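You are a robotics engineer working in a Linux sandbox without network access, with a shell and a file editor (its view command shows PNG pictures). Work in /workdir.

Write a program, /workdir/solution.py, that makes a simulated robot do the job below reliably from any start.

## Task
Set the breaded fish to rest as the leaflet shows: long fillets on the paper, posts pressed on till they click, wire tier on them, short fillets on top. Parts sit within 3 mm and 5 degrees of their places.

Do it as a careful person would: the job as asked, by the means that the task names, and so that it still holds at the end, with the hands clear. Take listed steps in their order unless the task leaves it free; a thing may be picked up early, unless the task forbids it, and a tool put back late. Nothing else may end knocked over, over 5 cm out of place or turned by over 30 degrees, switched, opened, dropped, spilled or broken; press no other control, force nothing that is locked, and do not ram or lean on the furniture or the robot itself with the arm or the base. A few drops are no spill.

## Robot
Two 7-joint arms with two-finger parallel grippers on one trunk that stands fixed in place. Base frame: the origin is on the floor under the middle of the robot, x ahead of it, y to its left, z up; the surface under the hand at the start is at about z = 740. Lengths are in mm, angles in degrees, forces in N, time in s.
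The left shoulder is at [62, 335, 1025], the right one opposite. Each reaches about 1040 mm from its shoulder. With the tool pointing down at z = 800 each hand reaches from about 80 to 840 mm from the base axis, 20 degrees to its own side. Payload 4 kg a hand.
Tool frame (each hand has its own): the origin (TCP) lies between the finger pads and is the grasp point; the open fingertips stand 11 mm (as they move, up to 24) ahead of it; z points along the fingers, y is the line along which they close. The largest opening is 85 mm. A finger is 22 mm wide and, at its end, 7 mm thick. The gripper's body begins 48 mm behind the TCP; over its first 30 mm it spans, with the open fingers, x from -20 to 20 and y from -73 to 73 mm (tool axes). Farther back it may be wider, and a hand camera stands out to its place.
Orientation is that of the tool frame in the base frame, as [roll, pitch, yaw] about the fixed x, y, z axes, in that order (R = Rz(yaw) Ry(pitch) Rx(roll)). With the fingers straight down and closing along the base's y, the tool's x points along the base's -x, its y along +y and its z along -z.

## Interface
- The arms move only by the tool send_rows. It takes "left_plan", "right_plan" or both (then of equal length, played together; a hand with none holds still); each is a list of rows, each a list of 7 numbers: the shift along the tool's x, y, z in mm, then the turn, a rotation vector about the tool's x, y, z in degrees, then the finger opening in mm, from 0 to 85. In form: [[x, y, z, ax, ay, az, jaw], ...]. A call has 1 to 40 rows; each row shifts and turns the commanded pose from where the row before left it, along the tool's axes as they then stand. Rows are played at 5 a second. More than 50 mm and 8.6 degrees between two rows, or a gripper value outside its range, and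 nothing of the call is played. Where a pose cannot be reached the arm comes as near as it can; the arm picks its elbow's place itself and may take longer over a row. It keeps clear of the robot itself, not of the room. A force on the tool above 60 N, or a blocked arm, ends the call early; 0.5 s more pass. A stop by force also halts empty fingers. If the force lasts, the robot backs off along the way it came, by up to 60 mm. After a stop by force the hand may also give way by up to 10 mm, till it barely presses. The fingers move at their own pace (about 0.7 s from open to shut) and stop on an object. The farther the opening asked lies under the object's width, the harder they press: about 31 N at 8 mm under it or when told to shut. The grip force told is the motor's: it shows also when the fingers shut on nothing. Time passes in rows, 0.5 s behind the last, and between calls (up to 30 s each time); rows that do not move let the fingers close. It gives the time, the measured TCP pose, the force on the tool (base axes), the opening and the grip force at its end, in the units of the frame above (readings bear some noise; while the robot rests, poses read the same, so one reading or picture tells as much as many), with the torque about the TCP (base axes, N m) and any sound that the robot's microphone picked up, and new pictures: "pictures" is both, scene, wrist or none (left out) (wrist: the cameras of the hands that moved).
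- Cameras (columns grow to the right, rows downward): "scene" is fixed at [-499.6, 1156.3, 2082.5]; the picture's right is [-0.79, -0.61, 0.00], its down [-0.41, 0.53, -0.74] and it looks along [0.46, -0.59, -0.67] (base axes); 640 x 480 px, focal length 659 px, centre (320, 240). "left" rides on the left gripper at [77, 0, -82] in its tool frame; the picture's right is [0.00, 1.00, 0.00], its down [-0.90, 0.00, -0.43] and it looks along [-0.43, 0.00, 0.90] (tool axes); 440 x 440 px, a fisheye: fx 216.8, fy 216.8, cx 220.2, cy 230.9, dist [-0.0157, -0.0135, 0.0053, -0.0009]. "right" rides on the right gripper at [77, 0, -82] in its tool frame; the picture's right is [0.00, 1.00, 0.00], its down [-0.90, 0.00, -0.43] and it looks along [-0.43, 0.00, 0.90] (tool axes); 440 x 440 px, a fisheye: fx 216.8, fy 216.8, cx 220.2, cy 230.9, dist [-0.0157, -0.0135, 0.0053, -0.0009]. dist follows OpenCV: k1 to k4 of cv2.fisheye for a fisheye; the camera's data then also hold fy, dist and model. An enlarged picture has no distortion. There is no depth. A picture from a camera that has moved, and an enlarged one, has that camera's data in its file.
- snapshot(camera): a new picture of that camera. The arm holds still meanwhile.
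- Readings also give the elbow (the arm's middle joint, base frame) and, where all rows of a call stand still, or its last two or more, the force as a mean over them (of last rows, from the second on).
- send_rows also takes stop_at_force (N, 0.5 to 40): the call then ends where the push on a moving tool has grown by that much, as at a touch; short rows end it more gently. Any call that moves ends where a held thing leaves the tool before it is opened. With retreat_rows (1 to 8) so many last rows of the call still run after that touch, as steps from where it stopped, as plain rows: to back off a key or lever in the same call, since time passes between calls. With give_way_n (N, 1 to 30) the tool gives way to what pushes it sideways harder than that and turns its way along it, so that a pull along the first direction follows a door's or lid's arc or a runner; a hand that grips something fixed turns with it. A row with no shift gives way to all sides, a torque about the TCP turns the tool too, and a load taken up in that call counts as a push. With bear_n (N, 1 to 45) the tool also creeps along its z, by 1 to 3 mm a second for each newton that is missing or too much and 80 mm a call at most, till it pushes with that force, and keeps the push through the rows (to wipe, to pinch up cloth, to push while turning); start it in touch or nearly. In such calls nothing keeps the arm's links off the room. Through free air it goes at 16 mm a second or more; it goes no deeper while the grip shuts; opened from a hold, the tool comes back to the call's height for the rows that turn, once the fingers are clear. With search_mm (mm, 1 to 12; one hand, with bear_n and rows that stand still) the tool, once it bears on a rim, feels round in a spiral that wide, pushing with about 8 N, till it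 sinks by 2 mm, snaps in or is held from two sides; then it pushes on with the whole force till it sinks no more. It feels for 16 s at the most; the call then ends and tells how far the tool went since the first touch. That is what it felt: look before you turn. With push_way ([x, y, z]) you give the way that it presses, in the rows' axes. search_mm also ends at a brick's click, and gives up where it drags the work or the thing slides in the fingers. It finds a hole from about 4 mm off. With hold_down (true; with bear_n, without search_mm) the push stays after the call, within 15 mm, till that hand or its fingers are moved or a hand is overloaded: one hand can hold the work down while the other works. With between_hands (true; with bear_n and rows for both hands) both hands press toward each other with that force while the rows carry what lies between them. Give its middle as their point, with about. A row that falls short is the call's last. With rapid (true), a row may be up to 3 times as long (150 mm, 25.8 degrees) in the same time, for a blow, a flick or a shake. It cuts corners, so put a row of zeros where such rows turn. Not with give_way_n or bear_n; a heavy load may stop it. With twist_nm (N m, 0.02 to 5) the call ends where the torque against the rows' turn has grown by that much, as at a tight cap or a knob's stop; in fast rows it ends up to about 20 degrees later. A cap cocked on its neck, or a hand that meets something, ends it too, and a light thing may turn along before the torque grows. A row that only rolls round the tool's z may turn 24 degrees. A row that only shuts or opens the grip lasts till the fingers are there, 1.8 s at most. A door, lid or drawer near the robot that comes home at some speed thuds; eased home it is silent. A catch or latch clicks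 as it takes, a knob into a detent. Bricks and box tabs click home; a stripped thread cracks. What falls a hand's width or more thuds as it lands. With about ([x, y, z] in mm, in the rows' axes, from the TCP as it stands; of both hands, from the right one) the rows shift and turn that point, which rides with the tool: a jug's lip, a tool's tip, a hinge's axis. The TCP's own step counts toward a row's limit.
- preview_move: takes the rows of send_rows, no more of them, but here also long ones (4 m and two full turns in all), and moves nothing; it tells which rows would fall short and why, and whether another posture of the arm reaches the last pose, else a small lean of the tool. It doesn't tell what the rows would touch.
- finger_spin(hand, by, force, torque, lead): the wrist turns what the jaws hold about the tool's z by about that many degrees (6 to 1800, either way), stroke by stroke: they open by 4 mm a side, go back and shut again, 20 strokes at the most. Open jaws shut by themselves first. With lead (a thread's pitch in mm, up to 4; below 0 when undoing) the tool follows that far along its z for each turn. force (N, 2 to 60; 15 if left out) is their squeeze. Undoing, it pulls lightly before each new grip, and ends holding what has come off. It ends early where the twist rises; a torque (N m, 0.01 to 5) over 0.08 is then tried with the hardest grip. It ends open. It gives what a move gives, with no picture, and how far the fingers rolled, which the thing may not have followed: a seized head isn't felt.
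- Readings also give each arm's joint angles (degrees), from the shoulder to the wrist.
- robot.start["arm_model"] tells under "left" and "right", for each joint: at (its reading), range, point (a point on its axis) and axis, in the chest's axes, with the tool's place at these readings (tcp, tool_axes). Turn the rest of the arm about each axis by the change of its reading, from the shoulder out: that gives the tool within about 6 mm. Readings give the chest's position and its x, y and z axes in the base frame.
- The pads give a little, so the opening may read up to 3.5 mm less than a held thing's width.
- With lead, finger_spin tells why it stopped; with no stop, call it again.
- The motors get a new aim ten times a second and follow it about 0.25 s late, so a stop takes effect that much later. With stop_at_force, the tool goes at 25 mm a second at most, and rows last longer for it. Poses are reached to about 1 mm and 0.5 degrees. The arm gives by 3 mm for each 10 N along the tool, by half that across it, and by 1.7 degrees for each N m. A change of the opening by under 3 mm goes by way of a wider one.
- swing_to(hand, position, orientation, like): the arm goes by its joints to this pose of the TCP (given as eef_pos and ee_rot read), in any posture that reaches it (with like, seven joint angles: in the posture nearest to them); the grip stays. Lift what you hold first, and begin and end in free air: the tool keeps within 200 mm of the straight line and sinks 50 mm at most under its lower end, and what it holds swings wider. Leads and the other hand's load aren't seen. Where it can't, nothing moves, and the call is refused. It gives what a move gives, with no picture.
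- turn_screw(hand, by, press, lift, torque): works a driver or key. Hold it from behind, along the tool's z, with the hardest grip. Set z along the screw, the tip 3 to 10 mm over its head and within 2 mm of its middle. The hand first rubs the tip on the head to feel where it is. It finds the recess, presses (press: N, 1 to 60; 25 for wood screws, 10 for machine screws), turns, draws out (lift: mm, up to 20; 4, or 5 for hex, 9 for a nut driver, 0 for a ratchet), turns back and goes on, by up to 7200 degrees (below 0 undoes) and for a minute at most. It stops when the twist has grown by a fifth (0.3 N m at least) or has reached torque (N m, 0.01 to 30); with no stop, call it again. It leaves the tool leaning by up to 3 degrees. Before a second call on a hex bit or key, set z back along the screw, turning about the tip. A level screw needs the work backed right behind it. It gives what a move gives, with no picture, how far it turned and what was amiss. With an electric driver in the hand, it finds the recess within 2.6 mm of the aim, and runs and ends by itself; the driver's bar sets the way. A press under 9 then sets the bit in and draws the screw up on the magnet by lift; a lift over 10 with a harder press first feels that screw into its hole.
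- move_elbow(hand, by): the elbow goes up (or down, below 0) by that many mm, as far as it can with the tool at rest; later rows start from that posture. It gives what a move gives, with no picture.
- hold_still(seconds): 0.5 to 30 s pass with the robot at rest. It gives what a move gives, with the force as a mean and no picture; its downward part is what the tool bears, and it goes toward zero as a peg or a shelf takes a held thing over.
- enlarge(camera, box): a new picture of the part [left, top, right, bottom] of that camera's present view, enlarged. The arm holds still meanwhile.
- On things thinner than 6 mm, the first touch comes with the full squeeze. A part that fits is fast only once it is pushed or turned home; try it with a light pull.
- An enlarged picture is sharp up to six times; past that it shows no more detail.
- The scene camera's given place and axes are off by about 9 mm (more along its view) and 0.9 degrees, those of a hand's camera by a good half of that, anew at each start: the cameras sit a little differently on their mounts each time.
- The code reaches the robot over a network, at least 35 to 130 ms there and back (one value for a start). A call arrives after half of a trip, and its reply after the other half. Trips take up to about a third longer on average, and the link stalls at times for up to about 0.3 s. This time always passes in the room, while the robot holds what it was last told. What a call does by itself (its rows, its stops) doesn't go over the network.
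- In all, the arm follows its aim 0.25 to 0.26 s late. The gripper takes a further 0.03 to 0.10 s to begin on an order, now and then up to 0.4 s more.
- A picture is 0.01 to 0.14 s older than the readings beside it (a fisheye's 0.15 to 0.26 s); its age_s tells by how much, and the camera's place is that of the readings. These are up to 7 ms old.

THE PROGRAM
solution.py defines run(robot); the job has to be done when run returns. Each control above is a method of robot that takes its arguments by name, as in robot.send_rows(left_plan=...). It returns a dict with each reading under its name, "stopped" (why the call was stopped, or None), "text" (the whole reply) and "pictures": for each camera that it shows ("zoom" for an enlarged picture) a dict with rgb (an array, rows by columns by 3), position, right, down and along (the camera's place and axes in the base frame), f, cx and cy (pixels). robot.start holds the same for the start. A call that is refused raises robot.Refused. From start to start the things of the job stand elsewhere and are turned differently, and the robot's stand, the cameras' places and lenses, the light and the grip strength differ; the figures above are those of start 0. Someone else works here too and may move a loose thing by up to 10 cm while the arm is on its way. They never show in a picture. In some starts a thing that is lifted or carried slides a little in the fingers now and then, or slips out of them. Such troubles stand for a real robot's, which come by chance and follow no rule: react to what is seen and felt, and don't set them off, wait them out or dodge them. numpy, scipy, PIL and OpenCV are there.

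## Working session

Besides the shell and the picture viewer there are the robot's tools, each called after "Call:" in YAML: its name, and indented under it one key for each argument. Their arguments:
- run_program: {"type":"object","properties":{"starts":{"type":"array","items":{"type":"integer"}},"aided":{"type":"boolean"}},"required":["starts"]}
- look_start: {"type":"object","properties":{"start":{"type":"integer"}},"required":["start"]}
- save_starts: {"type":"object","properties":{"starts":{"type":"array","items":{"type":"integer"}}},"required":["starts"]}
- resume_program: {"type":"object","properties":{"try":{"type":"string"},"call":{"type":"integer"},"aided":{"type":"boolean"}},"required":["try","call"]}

Start 0 reads:
time: 0.0
left_eef_pos: [541.1, 50.1, 1085.4]
left_ee_rot: [-180.0, 0.0, -180.0]
left_ft_force: [0.3, -0.1, -0.2]
left_wrist_torque: [-0.01, 0.02, 0.01]
left_grip_width: 85.1
left_finger_force: 0.1
left_joint angles: [21.3, 36.9, -21.1, 49.1, 12.5, 95.7, 142.8]
left_elbow: [297.5, 246.3, 1362.6]
right_eef_pos: [525.8, -369.6, 1049.4]
right_ee_rot: [-180.0, 0.1, -179.9]
right_ft_force: [0.4, -0.3, 0.0]
right_wrist_torque: [0.0, 0.02, 0.02]
right_grip_width: 85.2
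right_finger_force: 0.0
right_joint angles: [29.4, 28.4, 56.8, 79.7, -23.6, 84.3, -153.6]
right_elbow: [242.3, -235.3, 1392.5]
chest position: [-0.0, 0.1, 1024.8]
chest axes: [[1.0, 0.0004, 0.0], [-0.0004, 1.0, 0.0], [0.0, 0.0, 1.0]]
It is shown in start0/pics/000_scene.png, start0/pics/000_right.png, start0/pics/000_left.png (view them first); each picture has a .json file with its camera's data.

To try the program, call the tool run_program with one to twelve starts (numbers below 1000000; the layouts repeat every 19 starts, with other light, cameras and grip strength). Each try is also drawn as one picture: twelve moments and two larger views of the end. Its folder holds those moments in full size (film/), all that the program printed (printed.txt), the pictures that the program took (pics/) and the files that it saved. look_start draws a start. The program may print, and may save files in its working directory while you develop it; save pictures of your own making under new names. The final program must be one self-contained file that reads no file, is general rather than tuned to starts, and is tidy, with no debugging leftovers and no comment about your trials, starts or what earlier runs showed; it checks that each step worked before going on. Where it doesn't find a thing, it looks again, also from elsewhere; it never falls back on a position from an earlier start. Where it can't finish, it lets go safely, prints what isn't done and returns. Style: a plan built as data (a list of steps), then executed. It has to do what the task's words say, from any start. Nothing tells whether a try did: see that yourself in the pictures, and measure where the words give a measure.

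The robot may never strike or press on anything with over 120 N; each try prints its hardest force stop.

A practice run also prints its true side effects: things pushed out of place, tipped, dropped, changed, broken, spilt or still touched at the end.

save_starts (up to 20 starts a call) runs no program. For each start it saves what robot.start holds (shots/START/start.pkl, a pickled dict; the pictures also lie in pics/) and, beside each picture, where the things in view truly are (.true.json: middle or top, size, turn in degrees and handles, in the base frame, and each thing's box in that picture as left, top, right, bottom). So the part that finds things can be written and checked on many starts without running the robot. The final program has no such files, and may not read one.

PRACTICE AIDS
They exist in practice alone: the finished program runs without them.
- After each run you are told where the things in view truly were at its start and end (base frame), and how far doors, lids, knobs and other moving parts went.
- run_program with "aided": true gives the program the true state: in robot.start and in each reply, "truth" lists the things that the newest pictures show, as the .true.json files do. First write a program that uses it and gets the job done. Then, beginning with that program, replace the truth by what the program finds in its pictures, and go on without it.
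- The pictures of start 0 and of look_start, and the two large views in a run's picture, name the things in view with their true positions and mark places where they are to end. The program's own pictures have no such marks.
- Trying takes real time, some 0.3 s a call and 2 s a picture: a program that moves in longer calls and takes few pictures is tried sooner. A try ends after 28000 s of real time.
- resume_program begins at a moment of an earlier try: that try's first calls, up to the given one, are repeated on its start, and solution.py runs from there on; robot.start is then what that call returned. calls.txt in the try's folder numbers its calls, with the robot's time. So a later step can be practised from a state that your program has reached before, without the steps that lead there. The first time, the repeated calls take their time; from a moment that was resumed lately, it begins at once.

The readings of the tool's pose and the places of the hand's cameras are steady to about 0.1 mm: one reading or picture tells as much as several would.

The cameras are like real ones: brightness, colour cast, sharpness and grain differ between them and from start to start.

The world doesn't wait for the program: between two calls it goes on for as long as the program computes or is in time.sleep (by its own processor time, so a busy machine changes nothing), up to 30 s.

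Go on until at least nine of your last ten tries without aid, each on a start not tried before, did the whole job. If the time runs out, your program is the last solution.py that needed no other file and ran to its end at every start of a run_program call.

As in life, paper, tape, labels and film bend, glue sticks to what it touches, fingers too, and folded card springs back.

```bash
cd /workdir; ls -laR . | head -50; cat start0/pics/*.json; nproc; free -g; python3 -c "import cv2, scipy, numpy, sys; print(sys.version, cv2.__version__, scipy.__version__, numpy.__version__)"
```

```text
.:
total 16
drwxr-xr-x  4 agent agent 4096 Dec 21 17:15 .
drwxr-xr-x 22 root  root  4096 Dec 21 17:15 ..
drwxr-xr-x  2 agent agent 4096 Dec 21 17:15 pics
drwxr-xr-x  3 agent agent 4096 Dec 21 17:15 start0

./pics:
total 8
drwxr-xr-x 2 agent agent 4096 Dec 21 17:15 .
drwxr-xr-x 4 agent agent 4096 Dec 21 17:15 ..

./start0:
total 12
drwxr-xr-x 3 agent agent 4096 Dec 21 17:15 .
drwxr-xr-x 4 agent agent 4096 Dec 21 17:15 ..
drwxr-xr-x 2 agent agent 4096 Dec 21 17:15 pics

./start0/pics:
total 964
drwxr-xr-x 2 agent agent   4096 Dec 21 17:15 .
drwxr-xr-x 3 agent agent   4096 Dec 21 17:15 ..
-rw-r--r-- 1 agent agent    269 Jan  1  1970 000_left.json
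-rw-r--r-- 1 agent agent 273641 Jan  1  1970 000_left.png
-rw-r--r-- 1 agent agent    272 Jan  1  1970 000_right.json
-rw-r--r-- 1 agent agent 253695 Jan  1  1970 000_right.png
-rw-r--r-- 1 agent agent    196 Jan  1  1970 000_scene.json
-rw-r--r-- 1 agent agent 435542 Jan  1  1970 000_scene.png
{"position": [464.6, 50.4, 1167.1], "right": [-0.002, 1.0, 0.0009], "down": [0.9031, 0.0014, 0.4294], "along": [0.4294, 0.0017, -0.9031], "f": 216.8, "cx": 220.2, "cy": 230.9, "fy": 216.8, "dist": [-0.0157, -0.0135, 0.0053, -0.0009], "model": "fisheye", "age_s": 0.173}{"position": [449.6, -370.0, 1130.3], "right": [-0.0025, 1.0, 0.0008], "down": [0.9026, 0.0019, 0.4303], "along": [0.4303, 0.0018, -0.9026], "f": 216.8, "cx": 220.2, "cy": 230.9, "fy": 216.8, "dist": [-0.0157, -0.0135, 0.0053, -0.0009], "model": "fisheye", "age_s": 0.163}{"position": [-499.6, 1156.3, 2082.5], "right": [-0.79, -0.6131, 0.0], "down": [-0.4106, 0.529, -0.7427], "along": [0.4554, -0.5867, -0.6696], "f": 659.4, "cx": 320.0, "cy": 240.0, "age_s": 0.089}2
               total        used        free      shared  buff/cache   available
Mem:               3           0           3           0           0           3
Swap:              0           0           0
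3.13.15 (main, Aug  5 2026, 12:25:43) [GCC 15.3.0] 4.12.0 1.16.1 2.3.5
```

View /workdir/start0/pics/000_scene.png

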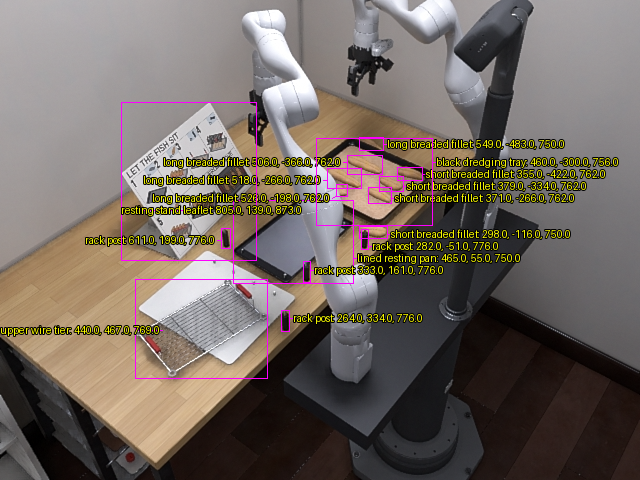

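View /workdir/start0/pics/000_right.png

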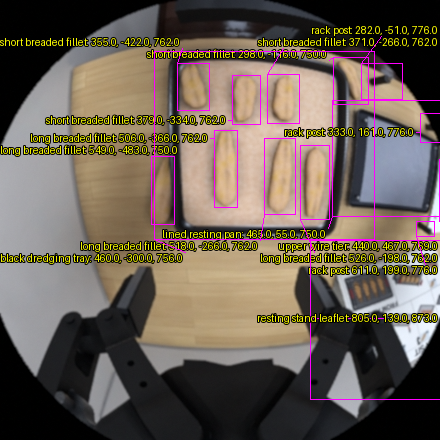

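View /workdir/start0/pics/000_left.png

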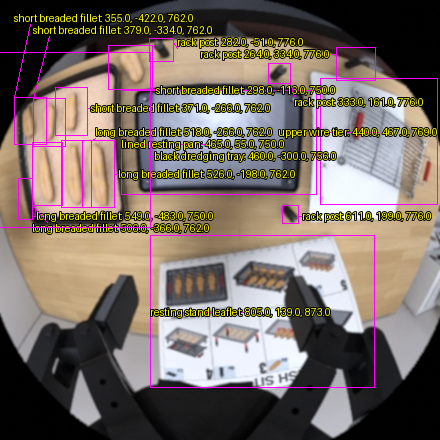

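Call:
save_starts:
  starts: [0,1,2,3,4,5,6,7,8,9,10,11,12,13,14,15,16,17,18]

```text
shots/0: start.pkl, pics/000_scene.true.json, pics/000_right.true.json, pics/000_left.true.json
shots/1: start.pkl, pics/000_scene.true.json, pics/000_right.true.json, pics/000_left.true.json
shots/2: start.pkl, pics/000_scene.true.json, pics/000_right.true.json, pics/000_left.true.json
shots/3: start.pkl, pics/000_scene.true.json, pics/000_right.true.json, pics/000_left.true.json
shots/4: start.pkl, pics/000_scene.true.json, pics/000_right.true.json, pics/000_left.true.json
shots/5: start.pkl, pics/000_scene.true.json, pics/000_right.true.json, pics/000_left.true.json
shots/6: start.pkl, pics/000_scene.true.json, pics/000_right.true.json, pics/000_left.true.json
shots/7: start.pkl, pics/000_scene.true.json, pics/000_right.true.json, pics/000_left.true.json
shots/8: start.pkl, pics/000_scene.true.json, pics/000_right.true.json, pics/000_left.true.json
shots/9: start.pkl, pics/000_scene.true.json, pics/000_right.true.json, pics/000_left.true.json
shots/10: start.pkl, pics/000_scene.true.json, pics/000_right.true.json, pics/000_left.true.json
shots/11: start.pkl, pics/000_scene.true.json, pics/000_right.true.json, pics/000_left.true.json
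shots/12: start.pkl, pics/000_scene.true.json, pics/000_right.true.json, pics/000_left.true.json
shots/13: start.pkl, pics/000_scene.true.json, pics/000_right.true.json, pics/000_left.true.json
shots/14: start.pkl, pics/000_scene.true.json, pics/000_right.true.json, pics/000_left.true.json
shots/15: start.pkl, pics/000_scene.true.json, pics/000_right.true.json, pics/000_left.true.json
shots/16: start.pkl, pics/000_scene.true.json, pics/000_right.true.json, pics/000_left.true.json
shots/17: start.pkl, pics/000_scene.true.json, pics/000_right.true.json, pics/000_left.true.json
shots/18: start.pkl, pics/000_scene.true.json, pics/000_right.true.json, pics/000_left.true.json
```

```bash
cd /workdir; ls shots/0 shots/0/pics; cat shots/0/pics/000_scene.true.json; python3 -c "
import pickle
d=pickle.load(open('shots/0/start.pkl','rb'))
for k,v in d.items():
    if k=='pictures':
        for c,p in v.items(): print(c,{a:(b if a!='rgb' else b.shape) for a,b in p.items()})
    else: print(k,repr(v))
"
```

```text
shots/0:
pics
start.pkl

shots/0/pics:
000_left.json
000_left.png
000_left.true.json
000_right.json
000_right.png
000_right.true.json
000_scene.json
000_scene.png
000_scene.true.json
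{"time_s": 0.0, "things": [{"name": "lined resting pan", "centre": [465.0, 55.0, 750.0], "size": [325.0, 212.0, 20.0], "yaw": -90.0, "tilt": 0, "foot_top_z": [740.0, 759.0], "box": [233, 200, 353, 283]}, {"name": "upper wire tier", "centre": [440.0, 467.0, 769.0], "size": [301.0, 187.0, 43.0], "yaw": 79.0, "tilt": 0, "foot_top_z": [748.0, 791.0], "box": [135, 279, 267, 378]}, {"name": "long breaded fillet", "centre": [526.0, -198.0, 762.0], "size": [41.0, 140.0, 21.0], "yaw": -87.0, "tilt": 0, "foot_top_z": [752.0, 773.0], "box": [336, 184, 347, 196]}, {"name": "long breaded fillet", "centre": [518.0, -266.0, 762.0], "size": [41.0, 140.0, 21.0], "yaw": 88.0, "tilt": 0, "foot_top_z": [752.0, 773.0], "box": [327, 168, 361, 188]}, {"name": "long breaded fillet", "centre": [549.0, -483.0, 750.0], "size": [41.0, 140.0, 21.0], "yaw": 77.0, "tilt": 0, "foot_top_z": [740.0, 761.0], "box": [359, 137, 383, 150]}, {"name": "long breaded fillet", "centre": [506.0, -366.0, 762.0], "size": [41.0, 140.0, 21.0], "yaw": 91.0, "tilt": 0, "foot_top_z": [752.0, 773.0], "box": [347, 155, 382, 174]}, {"name": "short breaded fillet", "centre": [298.0, -116.0, 750.0], "size": [40.0, 88.0, 20.0], "yaw": -64.0, "tilt": 0, "foot_top_z": [740.0, 760.0], "box": [359, 226, 387, 238]}, {"name": "short breaded fillet", "centre": [371.0, -266.0, 762.0], "size": [40.0, 88.0, 20.0], "yaw": 88.0, "tilt": 0, "foot_top_z": [752.0, 772.0], "box": [368, 187, 391, 203]}, {"name": "short breaded fillet", "centre": [379.0, -334.0, 762.0], "size": [40.0, 88.0, 20.0], "yaw": -92.0, "tilt": 0, "foot_top_z": [752.0, 772.0], "box": [379, 176, 403, 191]}, {"name": "short breaded fillet", "centre": [355.0, -422.0, 762.0], "size": [40.0, 88.0, 20.0], "yaw": 103.0, "tilt": 0, "foot_top_z": [752.0, 772.0], "box": [397, 167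, 422, 180]}, {"name": "rack post", "centre": [264.0, 334.0, 776.0], "size": [19.0, 19.0, 72.0], "yaw": -131.0, "tilt": 0, "foot_top_z": [740.0, 812.0], "box": [281, 310, 289, 331]}, {"name": "rack post", "centre": [282.0, -51.0, 776.0], "size": [19.0, 19.0, 72.0], "yaw": 117.0, "tilt": 0, "foot_top_z": [740.0, 812.0], "box": [361, 229, 368, 249]}, {"name": "rack post", "centre": [333.0, 161.0, 776.0], "size": [19.0, 19.0, 72.0], "yaw": -170.0, "tilt": 0, "foot_top_z": [740.0, 812.0], "box": [303, 261, 310, 282]}, {"name": "rack post", "centre": [611.0, 199.0, 776.0], "size": [19.0, 19.0, 72.0], "yaw": -102.0, "tilt": 0, "foot_top_z": [740.0, 812.0], "box": [221, 228, 230, 248]}, {"name": "black dredging tray", "centre": [460.0, -300.0, 756.0], "size": [315.0, 340.0, 32.0], "yaw": -90.0, "tilt": 0, "foot_top_z": [740.0, 772.0], "box": [316, 138, 432, 225]}, {"name": "resting stand leaflet", "centre": [805.0, 139.0, 873.0], "size": [420.0, 193.0, 265.0], "yaw": -80.0, "tilt": 0, "foot_top_z": [740.0, 1005.0], "box": [121, 102, 256, 260]}]}stopped None
text 'time: 0.0\nleft_eef_pos: [541.1, 50.1, 1085.4]\nleft_ee_rot: [-180.0, 0.0, -180.0]\nleft_ft_force: [0.3, -0.1, -0.2]\nleft_wrist_torque: [-0.01, 0.02, 0.01]\nleft_grip_width: 85.1\nleft_finger_force: 0.1\nleft_joint angles: [21.3, 36.9, -21.1, 49.1, 12.5, 95.7, 142.8]\nleft_elbow: [297.5, 246.3, 1362.6]\nright_eef_pos: [525.8, -369.6, 1049.4]\nright_ee_rot: [-180.0, 0.1, -179.9]\nright_ft_force: [0.4, -0.3, 0.0]\nright_wrist_torque: [0.0, 0.02, 0.02]\nright_grip_width: 85.2\nright_finger_force: 0.0\nright_joint angles: [29.4, 28.4, 56.8, 79.7, -23.6, 84.3, -153.6]\nright_elbow: [242.3, -235.3, 1392.5]\nchest position: [-0.0, 0.1, 1024.8]\nchest axes: [[1.0, 0.0004, 0.0], [-0.0004, 1.0, 0.0], [0.0, 0.0, 1.0]]'
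time 0.0
left_eef_pos [541.1, 50.1, 1085.4]
left_ee_rot [-180.0, 0.0, -180.0]
left_ft_force [0.3, -0.1, -0.2]
left_wrist_torque [-0.01, 0.02, 0.01]
left_grip_width 85.1
left_finger_force 0.1
left_joint angles [21.3, 36.9, -21.1, 49.1, 12.5, 95.7, 142.8]
left_elbow [297.5, 246.3, 1362.6]
right_eef_pos [525.8, -369.6, 1049.4]
right_ee_rot [-180.0, 0.1, -179.9]
right_ft_force [0.4, -0.3, 0.0]
right_wrist_torque [0.0, 0.02, 0.02]
right_grip_width 85.2
right_finger_force 0.0
right_joint angles [29.4, 28.4, 56.8, 79.7, -23.6, 84.3, -153.6]
right_elbow [242.3, -235.3, 1392.5]
chest position [-0.0, 0.1, 1024.8]
chest axes [[1.0, 0.0004, 0.0], [-0.0004, 1.0, 0.0], [0.0, 0.0, 1.0]]
scene {'position': array([-499.6, 1156.3, 2082.5]), 'right': array([-0.79  , -0.6131,  0.    ]), 'down': array([-0.4106,  0.529 , -0.7427]), 'along': array([ 0.4554, -0.5867, -0.6696]), 'f': 659.4, 'cx': 320.0, 'cy': 240.0, 'age_s': 0.089, 'rgb': (480, 640, 3)}
right {'position': array([ 449.6, -370. , 1130.3]), 'right': array([-2.5e-03,  1.0e+00,  8.0e-04]), 'down': array([0.9026, 0.0019, 0.4303]), 'along': array([ 0.4303,  0.0018, -0.9026]), 'f': 216.8, 'cx': 220.2, 'cy': 230.9, 'fy': 216.8, 'dist': array([-0.0157, -0.0135,  0.0053, -0.0009]), 'model': 'fisheye', 'age_s': 0.163, 'rgb': (440, 440, 3)}
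left {'position': array([ 464.6,   50.4, 1167.1]), 'right': array([-2.e-03,  1.e+00,  9.e-04]), 'down': array([0.9031, 0.0014, 0.4294]), 'along': array([ 0.4294,  0.0017, -0.9031]), 'f': 216.8, 'cx': 220.2, 'cy': 230.9, 'fy': 216.8, 'dist': array([-0.0157, -0.0135,  0.0053, -0.0009]), 'model': 'fisheye', 'age_s': 0.173, 'rgb': (440, 440, 3)}
arm_model {'left': {'at': [21.32, 36.92, -21.06, 49.15, 12.52, 95.66, 142.81], 'range': [[-175.0, 175.0], [-126.0, 126.0], [-175.0, 175.0], [2.0, 145.0], [-175.0, 175.0], [-117.0, 117.0], [-175.0, 175.0]], 'point': [[60.0, 330.0, -128.4], [62.0, 335.0, 0.0], [182.0, 295.0, 168.2], [295.9, 244.2, 337.7], [457.3, 114.0, 359.7], [541.2, 50.2, 370.2], [541.1, 50.0, 202.7]], 'axis': [[0.0, 0.0, -1.0], [0.3636, 0.9316, 0.0], [0.5596, -0.2184, 0.7994], [0.6069, 0.7649, -0.2158], [0.793, -0.6012, 0.0989], [0.6042, 0.7969, 0.0], [0.0001, -0.0002, -1.0]], 'slides': [False, False, False, False, False, False, False], 'tcp': [541.1, 50.0, 60.7], 'tool_axes': [[-1.0, -0.0004, -0.0001], [-0.0004, 1.0, -0.0002], [0.0001, -0.0002, -1.0]]}, 'right': {'at': [29.42, 28.41, 56.75, 79.67, -23.57, 84.26, -153.6], 'range': [[-175.0, 175.0], [-126.0, 126.0], [-175.0, 175.0], [2.0, 145.0], [-175.0, 175.0], [-117.0, 117.0], [-175.0, 175.0]], 'point': [[60.0, -330.0, -128.4], [62.6, -334.7, 0.0], [152.9, -291.1, 185.1], [242.5, -236.6, 367.6], [430.7, -323.3, 344.4], [525.2, -370.0, 333.9], [525.5, -369.9, 166.5]], 'axis': [[0.0, 0.0, 1.0], [-0.4912, 0.8711, 0.0], [-0.4144, -0.2336, -0.8796], [0.3715, 0.8389, -0.3978], [-0.8916, 0.4418, 0.0989], [0.444, 0.896, 0.0001], [-0.001, 0.0003, 1.0]], 'slides': [False, False, False, False, False, False, False], 'tcp': [525.6, -369.9, 24.4], 'tool_axes': [[-1.0, -0.0008, -0.001], [-0.0008, 1.0, -0.0003], [0.001, -0.0003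, -1.0]]}}
```

```bash
cd /workdir; python3 -c "
import json,pickle
for s in range(19):
    d=pickle.load(open(f'shots/{s}/start.pkl','rb'))
    print('---',s,d['left_eef_pos'],d['left_ee_rot'],d['right_eef_pos'],d['right_ee_rot'],d['chest position'],d['chest axes'][0],d['pictures']['scene']['position'])
    T={}
    for c in ['scene','left','right']:
        for t in json.load(open(f'shots/{s}/pics/000_{c}.true.json'))['things']:
            T[(t['name'],tuple(t['centre']))]=t
    for k in sorted(T):
        t=T[k];print('  ',t['name'],t['centre'],t['size'],t['yaw'],t['tilt'],t['foot_top_z'],{a:b for a,b in t.items() if a not in ['name','centre','size','yaw','tilt','foot_top_z','box']} or '')
" > /tmp/all.txt; head -120 /tmp/all.txt
```

```text
--- 0 [541.1, 50.1, 1085.4] [-180.0, 0.0, -180.0] [525.8, -369.6, 1049.4] [-180.0, 0.1, -179.9] [-0.0, 0.1, 1024.8] [1.0, 0.0004, 0.0] [-499.6 1156.3 2082.5]
   black dredging tray [460.0, -300.0, 756.0] [315.0, 340.0, 32.0] -90.0 0 [740.0, 772.0] 
   lined resting pan [465.0, 55.0, 750.0] [325.0, 212.0, 20.0] -90.0 0 [740.0, 759.0] 
   long breaded fillet [506.0, -366.0, 762.0] [41.0, 140.0, 21.0] 91.0 0 [752.0, 773.0] 
   long breaded fillet [518.0, -266.0, 762.0] [41.0, 140.0, 21.0] 88.0 0 [752.0, 773.0] 
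   long breaded fillet [526.0, -198.0, 762.0] [41.0, 140.0, 21.0] -87.0 0 [752.0, 773.0] 
   long breaded fillet [549.0, -483.0, 750.0] [41.0, 140.0, 21.0] 77.0 0 [740.0, 761.0] 
   rack post [264.0, 334.0, 776.0] [19.0, 19.0, 72.0] -131.0 0 [740.0, 812.0] 
   rack post [282.0, -51.0, 776.0] [19.0, 19.0, 72.0] 117.0 0 [740.0, 812.0] 
   rack post [333.0, 161.0, 776.0] [19.0, 19.0, 72.0] -170.0 0 [740.0, 812.0] 
   rack post [611.0, 199.0, 776.0] [19.0, 19.0, 72.0] -102.0 0 [740.0, 812.0] 
   resting stand leaflet [805.0, 139.0, 873.0] [420.0, 193.0, 265.0] -80.0 0 [740.0, 1005.0] 
   short breaded fillet [298.0, -116.0, 750.0] [40.0, 88.0, 20.0] -64.0 0 [740.0, 760.0] 
   short breaded fillet [355.0, -422.0, 762.0] [40.0, 88.0, 20.0] 103.0 0 [752.0, 772.0] 
   short breaded fillet [371.0, -266.0, 762.0] [40.0, 88.0, 20.0] 88.0 0 [752.0, 772.0] 
   short breaded fillet [379.0, -334.0, 762.0] [40.0, 88.0, 20.0] -92.0 0 [752.0, 772.0] 
   upper wire tier [440.0, 467.0, 769.0] [301.0, 187.0, 43.0] 79.0 0 [748.0, 791.0] 
--- 1 [486.3, 242.6, 1057.1] [180.0, 0.0, -180.0] [517.7, -165.8, 988.3] [-180.0, 0.0, 180.0] [-0.0, -0.1, 1024.8] [1.0, 0.0004, 0.0] [ 130.2  808.  1618.7]
   black dredging tray [610.0, -200.0, 756.0] [315.0, 340.0, 32.0] -90.0 0 [740.0, 772.0] 
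   lined resting pan [615.0, 155.0, 750.0] [325.0, 212.0, 20.0] -90.0 0 [740.0, 759.0] 
   long breaded fillet [668.0, -302.0, 762.0] [41.0, 140.0, 21.0] 93.0 0 [752.0, 773.0] 
   long breaded fillet [668.0, -166.0, 762.0] [41.0, 140.0, 21.0] 88.0 0 [752.0, 773.0] 
   long breaded fillet [676.0, -234.0, 762.0] [41.0, 140.0, 21.0] -92.0 0 [752.0, 773.0] 
   long breaded fillet [690.0, -84.0, 762.0] [41.0, 140.0, 21.0] 76.0 0 [752.0, 773.0] 
   rack post [440.0, 153.0, 776.0] [19.0, 19.0, 72.0] 116.0 0 [740.0, 812.0] 
   rack post [454.0, 379.0, 784.0] [19.0, 19.0, 72.0] -51.0 0 [748.0, 820.0] 
   rack post [531.0, 391.0, 784.0] [19.0, 19.0, 72.0] -17.0 0 [748.0, 820.0] 
   rack post [780.0, 216.0, 776.0] [19.0, 19.0, 72.0] 157.0 0 [740.0, 812.0] 
   short breaded fillet [451.0, 3.0, 750.0] [40.0, 88.0, 20.0] 135.0 0 [740.0, 760.0] 
   short breaded fillet [521.0, -302.0, 762.0] [40.0, 88.0, 20.0] 93.0 0 [752.0, 772.0] 
   short breaded fillet [521.0, -166.0, 762.0] [40.0, 88.0, 20.0] 88.0 0 [752.0, 772.0] 
   short breaded fillet [529.0, -234.0, 762.0] [40.0, 88.0, 20.0] -92.0 0 [752.0, 772.0] 
   upper wire tier [646.0, 574.0, 769.0] [301.0, 187.0, 43.0] 16.0 0 [748.0, 791.0] 
   white drying board [607.0, 483.0, 750.0] [280.0, 330.0, 20.0] -89.0 0 [740.0, 760.0] 
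--- 2 [449.7, 95.8, 1050.5] [180.0, 0.0, 180.0] [540.1, -391.9, 977.6] [180.0, 0.0, -179.9] [0.0, 0.1, 1024.9] [1.0, 0.0004, 0.0] [ 287.9  992.9 1466.5]
   black dredging tray [510.0, -300.0, 756.0] [315.0, 340.0, 32.0] -90.0 0 [740.0, 772.0] 
   lined resting pan [515.0, 55.0, 750.0] [325.0, 212.0, 20.0] -90.0 0 [740.0, 759.0] 
   long breaded fillet [455.0, -487.0, 750.0] [41.0, 140.0, 21.0] 75.0 0 [740.0, 761.0] 
   long breaded fillet [568.0, -266.0, 762.0] [41.0, 140.0, 21.0] 88.0 0 [752.0, 773.0] 
   long breaded fillet [576.0, -198.0, 762.0] [41.0, 140.0, 21.0] -87.0 0 [752.0, 773.0] 
   long breaded fillet [642.0, -376.0, 762.0] [41.0, 140.0, 21.0] 16.0 0 [752.0, 773.0] 
   rack post [327.0, 214.0, 776.0] [19.0, 19.0, 72.0] -168.0 0 [740.0, 812.0] 
   rack post [384.0, 84.0, 776.0] [19.0, 19.0, 72.0] -14.0 0 [740.0, 812.0] 
   rack post [684.0, 121.0, 776.0] [19.0, 19.0, 72.0] 80.0 0 [740.0, 812.0] 
   rack post [695.0, 238.0, 776.0] [19.0, 19.0, 72.0] -159.0 0 [740.0, 812.0] 
   short breaded fillet [421.0, -402.0, 762.0] [40.0, 88.0, 20.0] 93.0 0 [752.0, 772.0] 
   short breaded fillet [429.0, -334.0, 762.0] [40.0, 88.0, 20.0] -92.0 0 [752.0, 772.0] 
   short breaded fillet [429.0, -198.0, 762.0] [40.0, 88.0, 20.0] -87.0 0 [752.0, 772.0] 
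   short breaded fillet [656.0, -82.0, 750.0] [40.0, 88.0, 20.0] -177.0 0 [740.0, 760.0] 
   upper wire tier [486.0, 516.0, 769.0] [301.0, 187.0, 43.0] 49.0 0 [748.0, 791.0] 
   white drying board [505.0, 390.0, 750.0] [280.0, 330.0, 20.0] -90.0 0 [740.0, 760.0] 
--- 3 [444.7, 117.0, 1072.1] [180.0, 0.0, -179.9] [479.5, -256.1, 1021.6] [180.0, 0.0, 180.0] [0.1, -0.1, 1024.9] [1.0, 0.0004, 0.0] [ 411.1  850.5 1494.5]
   black dredging tray [510.0, -300.0, 756.0] [315.0, 340.0, 32.0] -90.0 0 [740.0, 772.0] 
   lined resting pan [563.0, 61.0, 750.0] [325.0, 212.0, 20.0] -92.0 0 [740.0, 759.0] 
   long breaded fillet [568.0, -402.0, 762.0] [41.0, 140.0, 21.0] 93.0 0 [752.0, 773.0] 
   long breaded fillet [568.0, -266.0, 762.0] [41.0, 140.0, 21.0] 88.0 0 [752.0, 773.0] 
   long breaded fillet [576.0, -334.0, 762.0] [41.0, 140.0, 21.0] -92.0 0 [752.0, 773.0] 
   long breaded fillet [576.0, -198.0, 762.0] [41.0, 140.0, 21.0] -87.0 0 [752.0, 773.0] 
   rack post [348.0, 286.0, 784.0] [19.0, 19.0, 72.0] -142.0 0 [748.0, 820.0] 
   rack post [388.0, 60.0, 776.0] [19.0, 19.0, 72.0] -80.0 0 [740.0, 812.0] 
   rack post [451.0, 298.0, 784.0] [19.0, 19.0, 72.0] 24.0 0 [748.0, 820.0] 
   rack post [682.0, 301.0, 776.0] [19.0, 19.0, 72.0] 155.0 0 [740.0, 812.0] 
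   short breaded fillet [334.0, -113.0, 750.0] [40.0, 88.0, 20.0] -27.0 0 [740.0, 760.0] 
   short breaded fillet [397.0, -373.0, 762.0] [40.0, 88.0, 20.0] 26.0 0 [752.0, 772.0] 
   short breaded fillet [421.0, -498.0, 750.0] [40.0, 88.0, 20.0] -60.0 0 [740.0, 760.0] 
   short breaded fillet [433.0, -176.0, 762.0] [40.0, 88.0, 20.0] -63.0 0 [752.0, 772.0] 
   upper wire tier [496.0, 446.0, 769.0] [301.0, 187.0, 43.0] -10.0 0 [748.0, 791.0] 
   white drying board [505.0, 390.0, 750.0] [280.0, 330.0, 20.0] -90.0 0 [740.0, 760.0] 
--- 4 [495.8, 222.5, 1007.8] [-180.0, 0.0, -180.0] [524.4, -141.3, 1005.5] [179.9, 0.0, -179.9] [-0.0, -0.0, 1024.7] [1.0, 0.0004, 0.0] [ 140.3  954.8 1484.8]
   black dredging tray [610.0, -250.0, 756.0] [315.0, 340.0, 32.0] -90.0 0 [740.0, 772.0] 
   lined resting pan [610.0, 115.0, 750.0] [325.0, 212.0, 20.0] -89.0 0 [740.0, 759.0] 
   long breaded fillet [635.0, -138.0, 762.0] [41.0, 140.0, 21.0] -87.0 0 [752.0, 773.0] 
   long breaded fillet [668.0, -352.0, 762.0] [41.0, 140.0, 21.0] 93.0 0 [752.0, 773.0] 
   long breaded fillet [668.0, -216.0, 762.0] [41.0, 140.0, 21.0] 88.0 0 [752.0, 773.0] 
   long breaded fillet [676.0, -284.0, 762.0] [41.0, 140.0, 21.0] -92.0 0 [752.0, 773.0] 
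   rack post [693.0, 318.0, 784.0] [19.0, 19.0, 72.0] 169.0 0 [748.0, 820.0] 
   rack post [735.0, 331.0, 784.0] [19.0, 19.0, 72.0] -63.0 0 [748.0, 820.0] 
   rack post [748.0, 277.0, 776.0] [19.0, 19.0, 72.0] 42.0 0 [740.0, 812.0] 
   rack post [798.0, 330.0, 776.0] [19.0, 19.0, 72.0] -68.0 0 [740.0, 812.0] 
   short breaded fillet [421.0, -70.0, 750.0] [40.0, 88.0, 20.0] 5.0 0 [740.0, 760.0] 
   short breaded fillet [422.0, 56.0, 750.0] [40.0, 88.0, 20.0] -12.0 0 [740.0, 760.0] 
   short breaded fillet [521.0, -216.0, 762.0] [40.0, 88.0, 20.0] 88.0 0 [752.0, 772.0] 
   short breaded fillet [529.0, -284.0, 762.0] [40.0, 88.0, 20.0] -92.0 0 [752.0, 772.0] 
   upper wire tier [571.0, 537.0, 769.0] [301.0, 187.0, 43.0] -81.0 0 [748.0, 791.0] 
   white drying board [601.0, 457.0, 750.0] [280.0, 330.0, 20.0] -91.0 0 [740.0, 760.0] 
--- 5 [517.8, 164.5, 989.3] [-180.0, 0.0, 180.0] [467.0, -278.4, 1011.5] [-180.0, 0.0, -180.0] [0.1, 0.1, 1024.9] [1.0, 0.0004, 0.0] [ 125.7  -67.4 1879.3]
   black dredging tray [460.0, -250.0, 756.0] [315.0, 340.0, 32.0] -90.0 0 [740.0, 772.0] 
   lined resting pan [428.0, 110.0, 750.0] [325.0, 212.0, 20.0] -86.0 0 [740.0, 759.0] 
   long breaded fillet [518.0, -352.0, 762.0] [41.0, 140.0, 21.0] 93.0 0 [752.0, 773.0] 
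   long breaded fillet [518.0, -216.0, 762.0] [41.0, 140.0, 21.0] 88.0 0 [752.0, 773.0] 
   long breaded fillet [526.0, -284.0, 762.0] [41.0, 140.0, 21.0] -92.0 0 [752.0, 773.0] 
   long breaded fillet [526.0, -148.0, 762.0] [41.0, 140.0, 21.0] -87.0 0 [752.0, 773.0] 
   rack post [275.0, 103.0, 776.0] [19.0, 19.0, 72.0] 50.0 0 [740.0, 812.0] 
   rack post [502.0, 358.0, 784.0] [19.0, 19.0, 72.0] -49.0 0 [748.0, 820.0] 
   rack post [647.0, 358.0, 776.0] [19.0, 19.0, 72.0] 93.0 0 [740.0, 812.0] 
   rack post [655.0, 426.0, 776.0] [19.0, 19.0, 72.0] -26.0 0 [740.0, 812.0] 
   resting stand leaflet [806.0, -7.0, 873.0] [420.0, 193.0, 265.0] -77.0 0 [740.0, 1005.0] 
   short breaded fillet [356.0, -375.0, 762.0] [40.0, 88.0, 20.0] -72.0 0 [752.0, 772.0] 
   short breaded fillet [379.0, -284.0, 762.0] [40.0, 88.0, 20.0] -92.0 0 [752.0, 772.0] 
   short breaded fillet [379.0, -148.0, 762.0] [40.0, 88.0, 20.0] -87.0 0 [752.0, 772.0] 
   short breaded fillet [508.0, -445.0, 750.0] [40.0, 88.0, 20.0] -144.0 0 [740.0, 760.0] 
   upper wire tier [444.0, 482.0, 769.0] [301.0, 187.0, 43.0] -1.0 0 [748.0, 791.0] 
--- 6 [429.4, 164.6, 1073.7] [180.0, 0.0, -180.0] [493.2, -228.6, 1013.6] [180.0, 0.1, -180.0] [-0.1, 0.1, 1024.7] [1.0, 0.0, 0.0] [ -15.5 -103.  2265.1]
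   black dredging tray [510.0, -200.0, 756.0] [315.0, 340.0, 32.0] -90.0 0 [740.0, 772.0] 
   lined resting pan [515.0, 155.0, 750.0] [325.0, 212.0, 20.0] -90.0 0 [740.0, 759.0] 
   long breaded fillet [408.0, -379.0, 750.0] [41.0, 140.0, 21.0] 83.0 0 [740.0, 761.0] 
   long breaded fillet [568.0, -302.0, 762.0] [41.0, 140.0, 21.0] 93.0 0 [752.0, 773.0] 
   long breaded fillet [576.0, -234.0, 762.0] [41.0, 140.0, 21.0] -92.0 0 [752.0, 773.0] 
   long breaded fillet [626.0, -107.0, 762.0] [41.0, 140.0, 21.0] -143.0 0 [752.0, 773.0] 
   rack post [365.0, 388.0, 784.0] [19.0, 19.0, 72.0] 97.0 0 [748.0, 820.0] 
   rack post [366.0, 205.0, 776.0] [19.0, 19.0, 72.0] 46.0 0 [740.0, 812.0] 
   rack post [689.0, 254.0, 776.0] [19.0, 19.0, 72.0] 54.0 0 [740.0, 812.0] 
   rack post [702.0, 176.0, 776.0] [19.0, 19.0, 72.0] 128.0 0 [740.0, 812.0] 
   short breaded fillet [421.0, -302.0, 762.0] [40.0, 88.0, 20.0] 93.0 0 [752.0, 772.0] 
   short breaded fillet [421.0, -166.0, 762.0] [40.0, 88.0, 20.0] 88.0 0 [752.0, 772.0] 
   short breaded fillet [429.0, -234.0, 762.0] [40.0, 88.0, 20.0] -92.0 0 [752.0, 772.0] 
   short breaded fillet [429.0, -98.0, 762.0] [40.0, 88.0, 20.0] -87.0 0 [752.0, 772.0] 
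   upper wire tier [544.0, 594.0, 769.0] [301.0, 187.0, 43.0] -110.0 0 [748.0, 791.0] 
--- 7 [449.3, 98.4, 1077.2] [-180.0, 0.0, -180.0] [476.0, -262.3, 1004.0] [180.0, 0.0, 180.0] [0.1, 0.0, 1024.9] [1.0, 0.0, 0.0] [ 217.8 -515.6 1782.2]
   black dredging tray [560.0, -300.0, 756.0] [315.0, 340.0, 32.0] -90.0 0 [740.0, 772.0] 
```

```bash
cd /workdir; mkdir -p my; python3 -c "
from PIL import Image
W=Image.new('RGB',(640*3,480*3))
for k in range(2):
  for i in range(9):
    W.paste(Image.open(f'shots/{k*9+i+1}/pics/000_scene.png'),(640*(i%3),480*(i//3)))
  W.save(f'my/scenes{k}.png')
"
```

```text
(no output)
```

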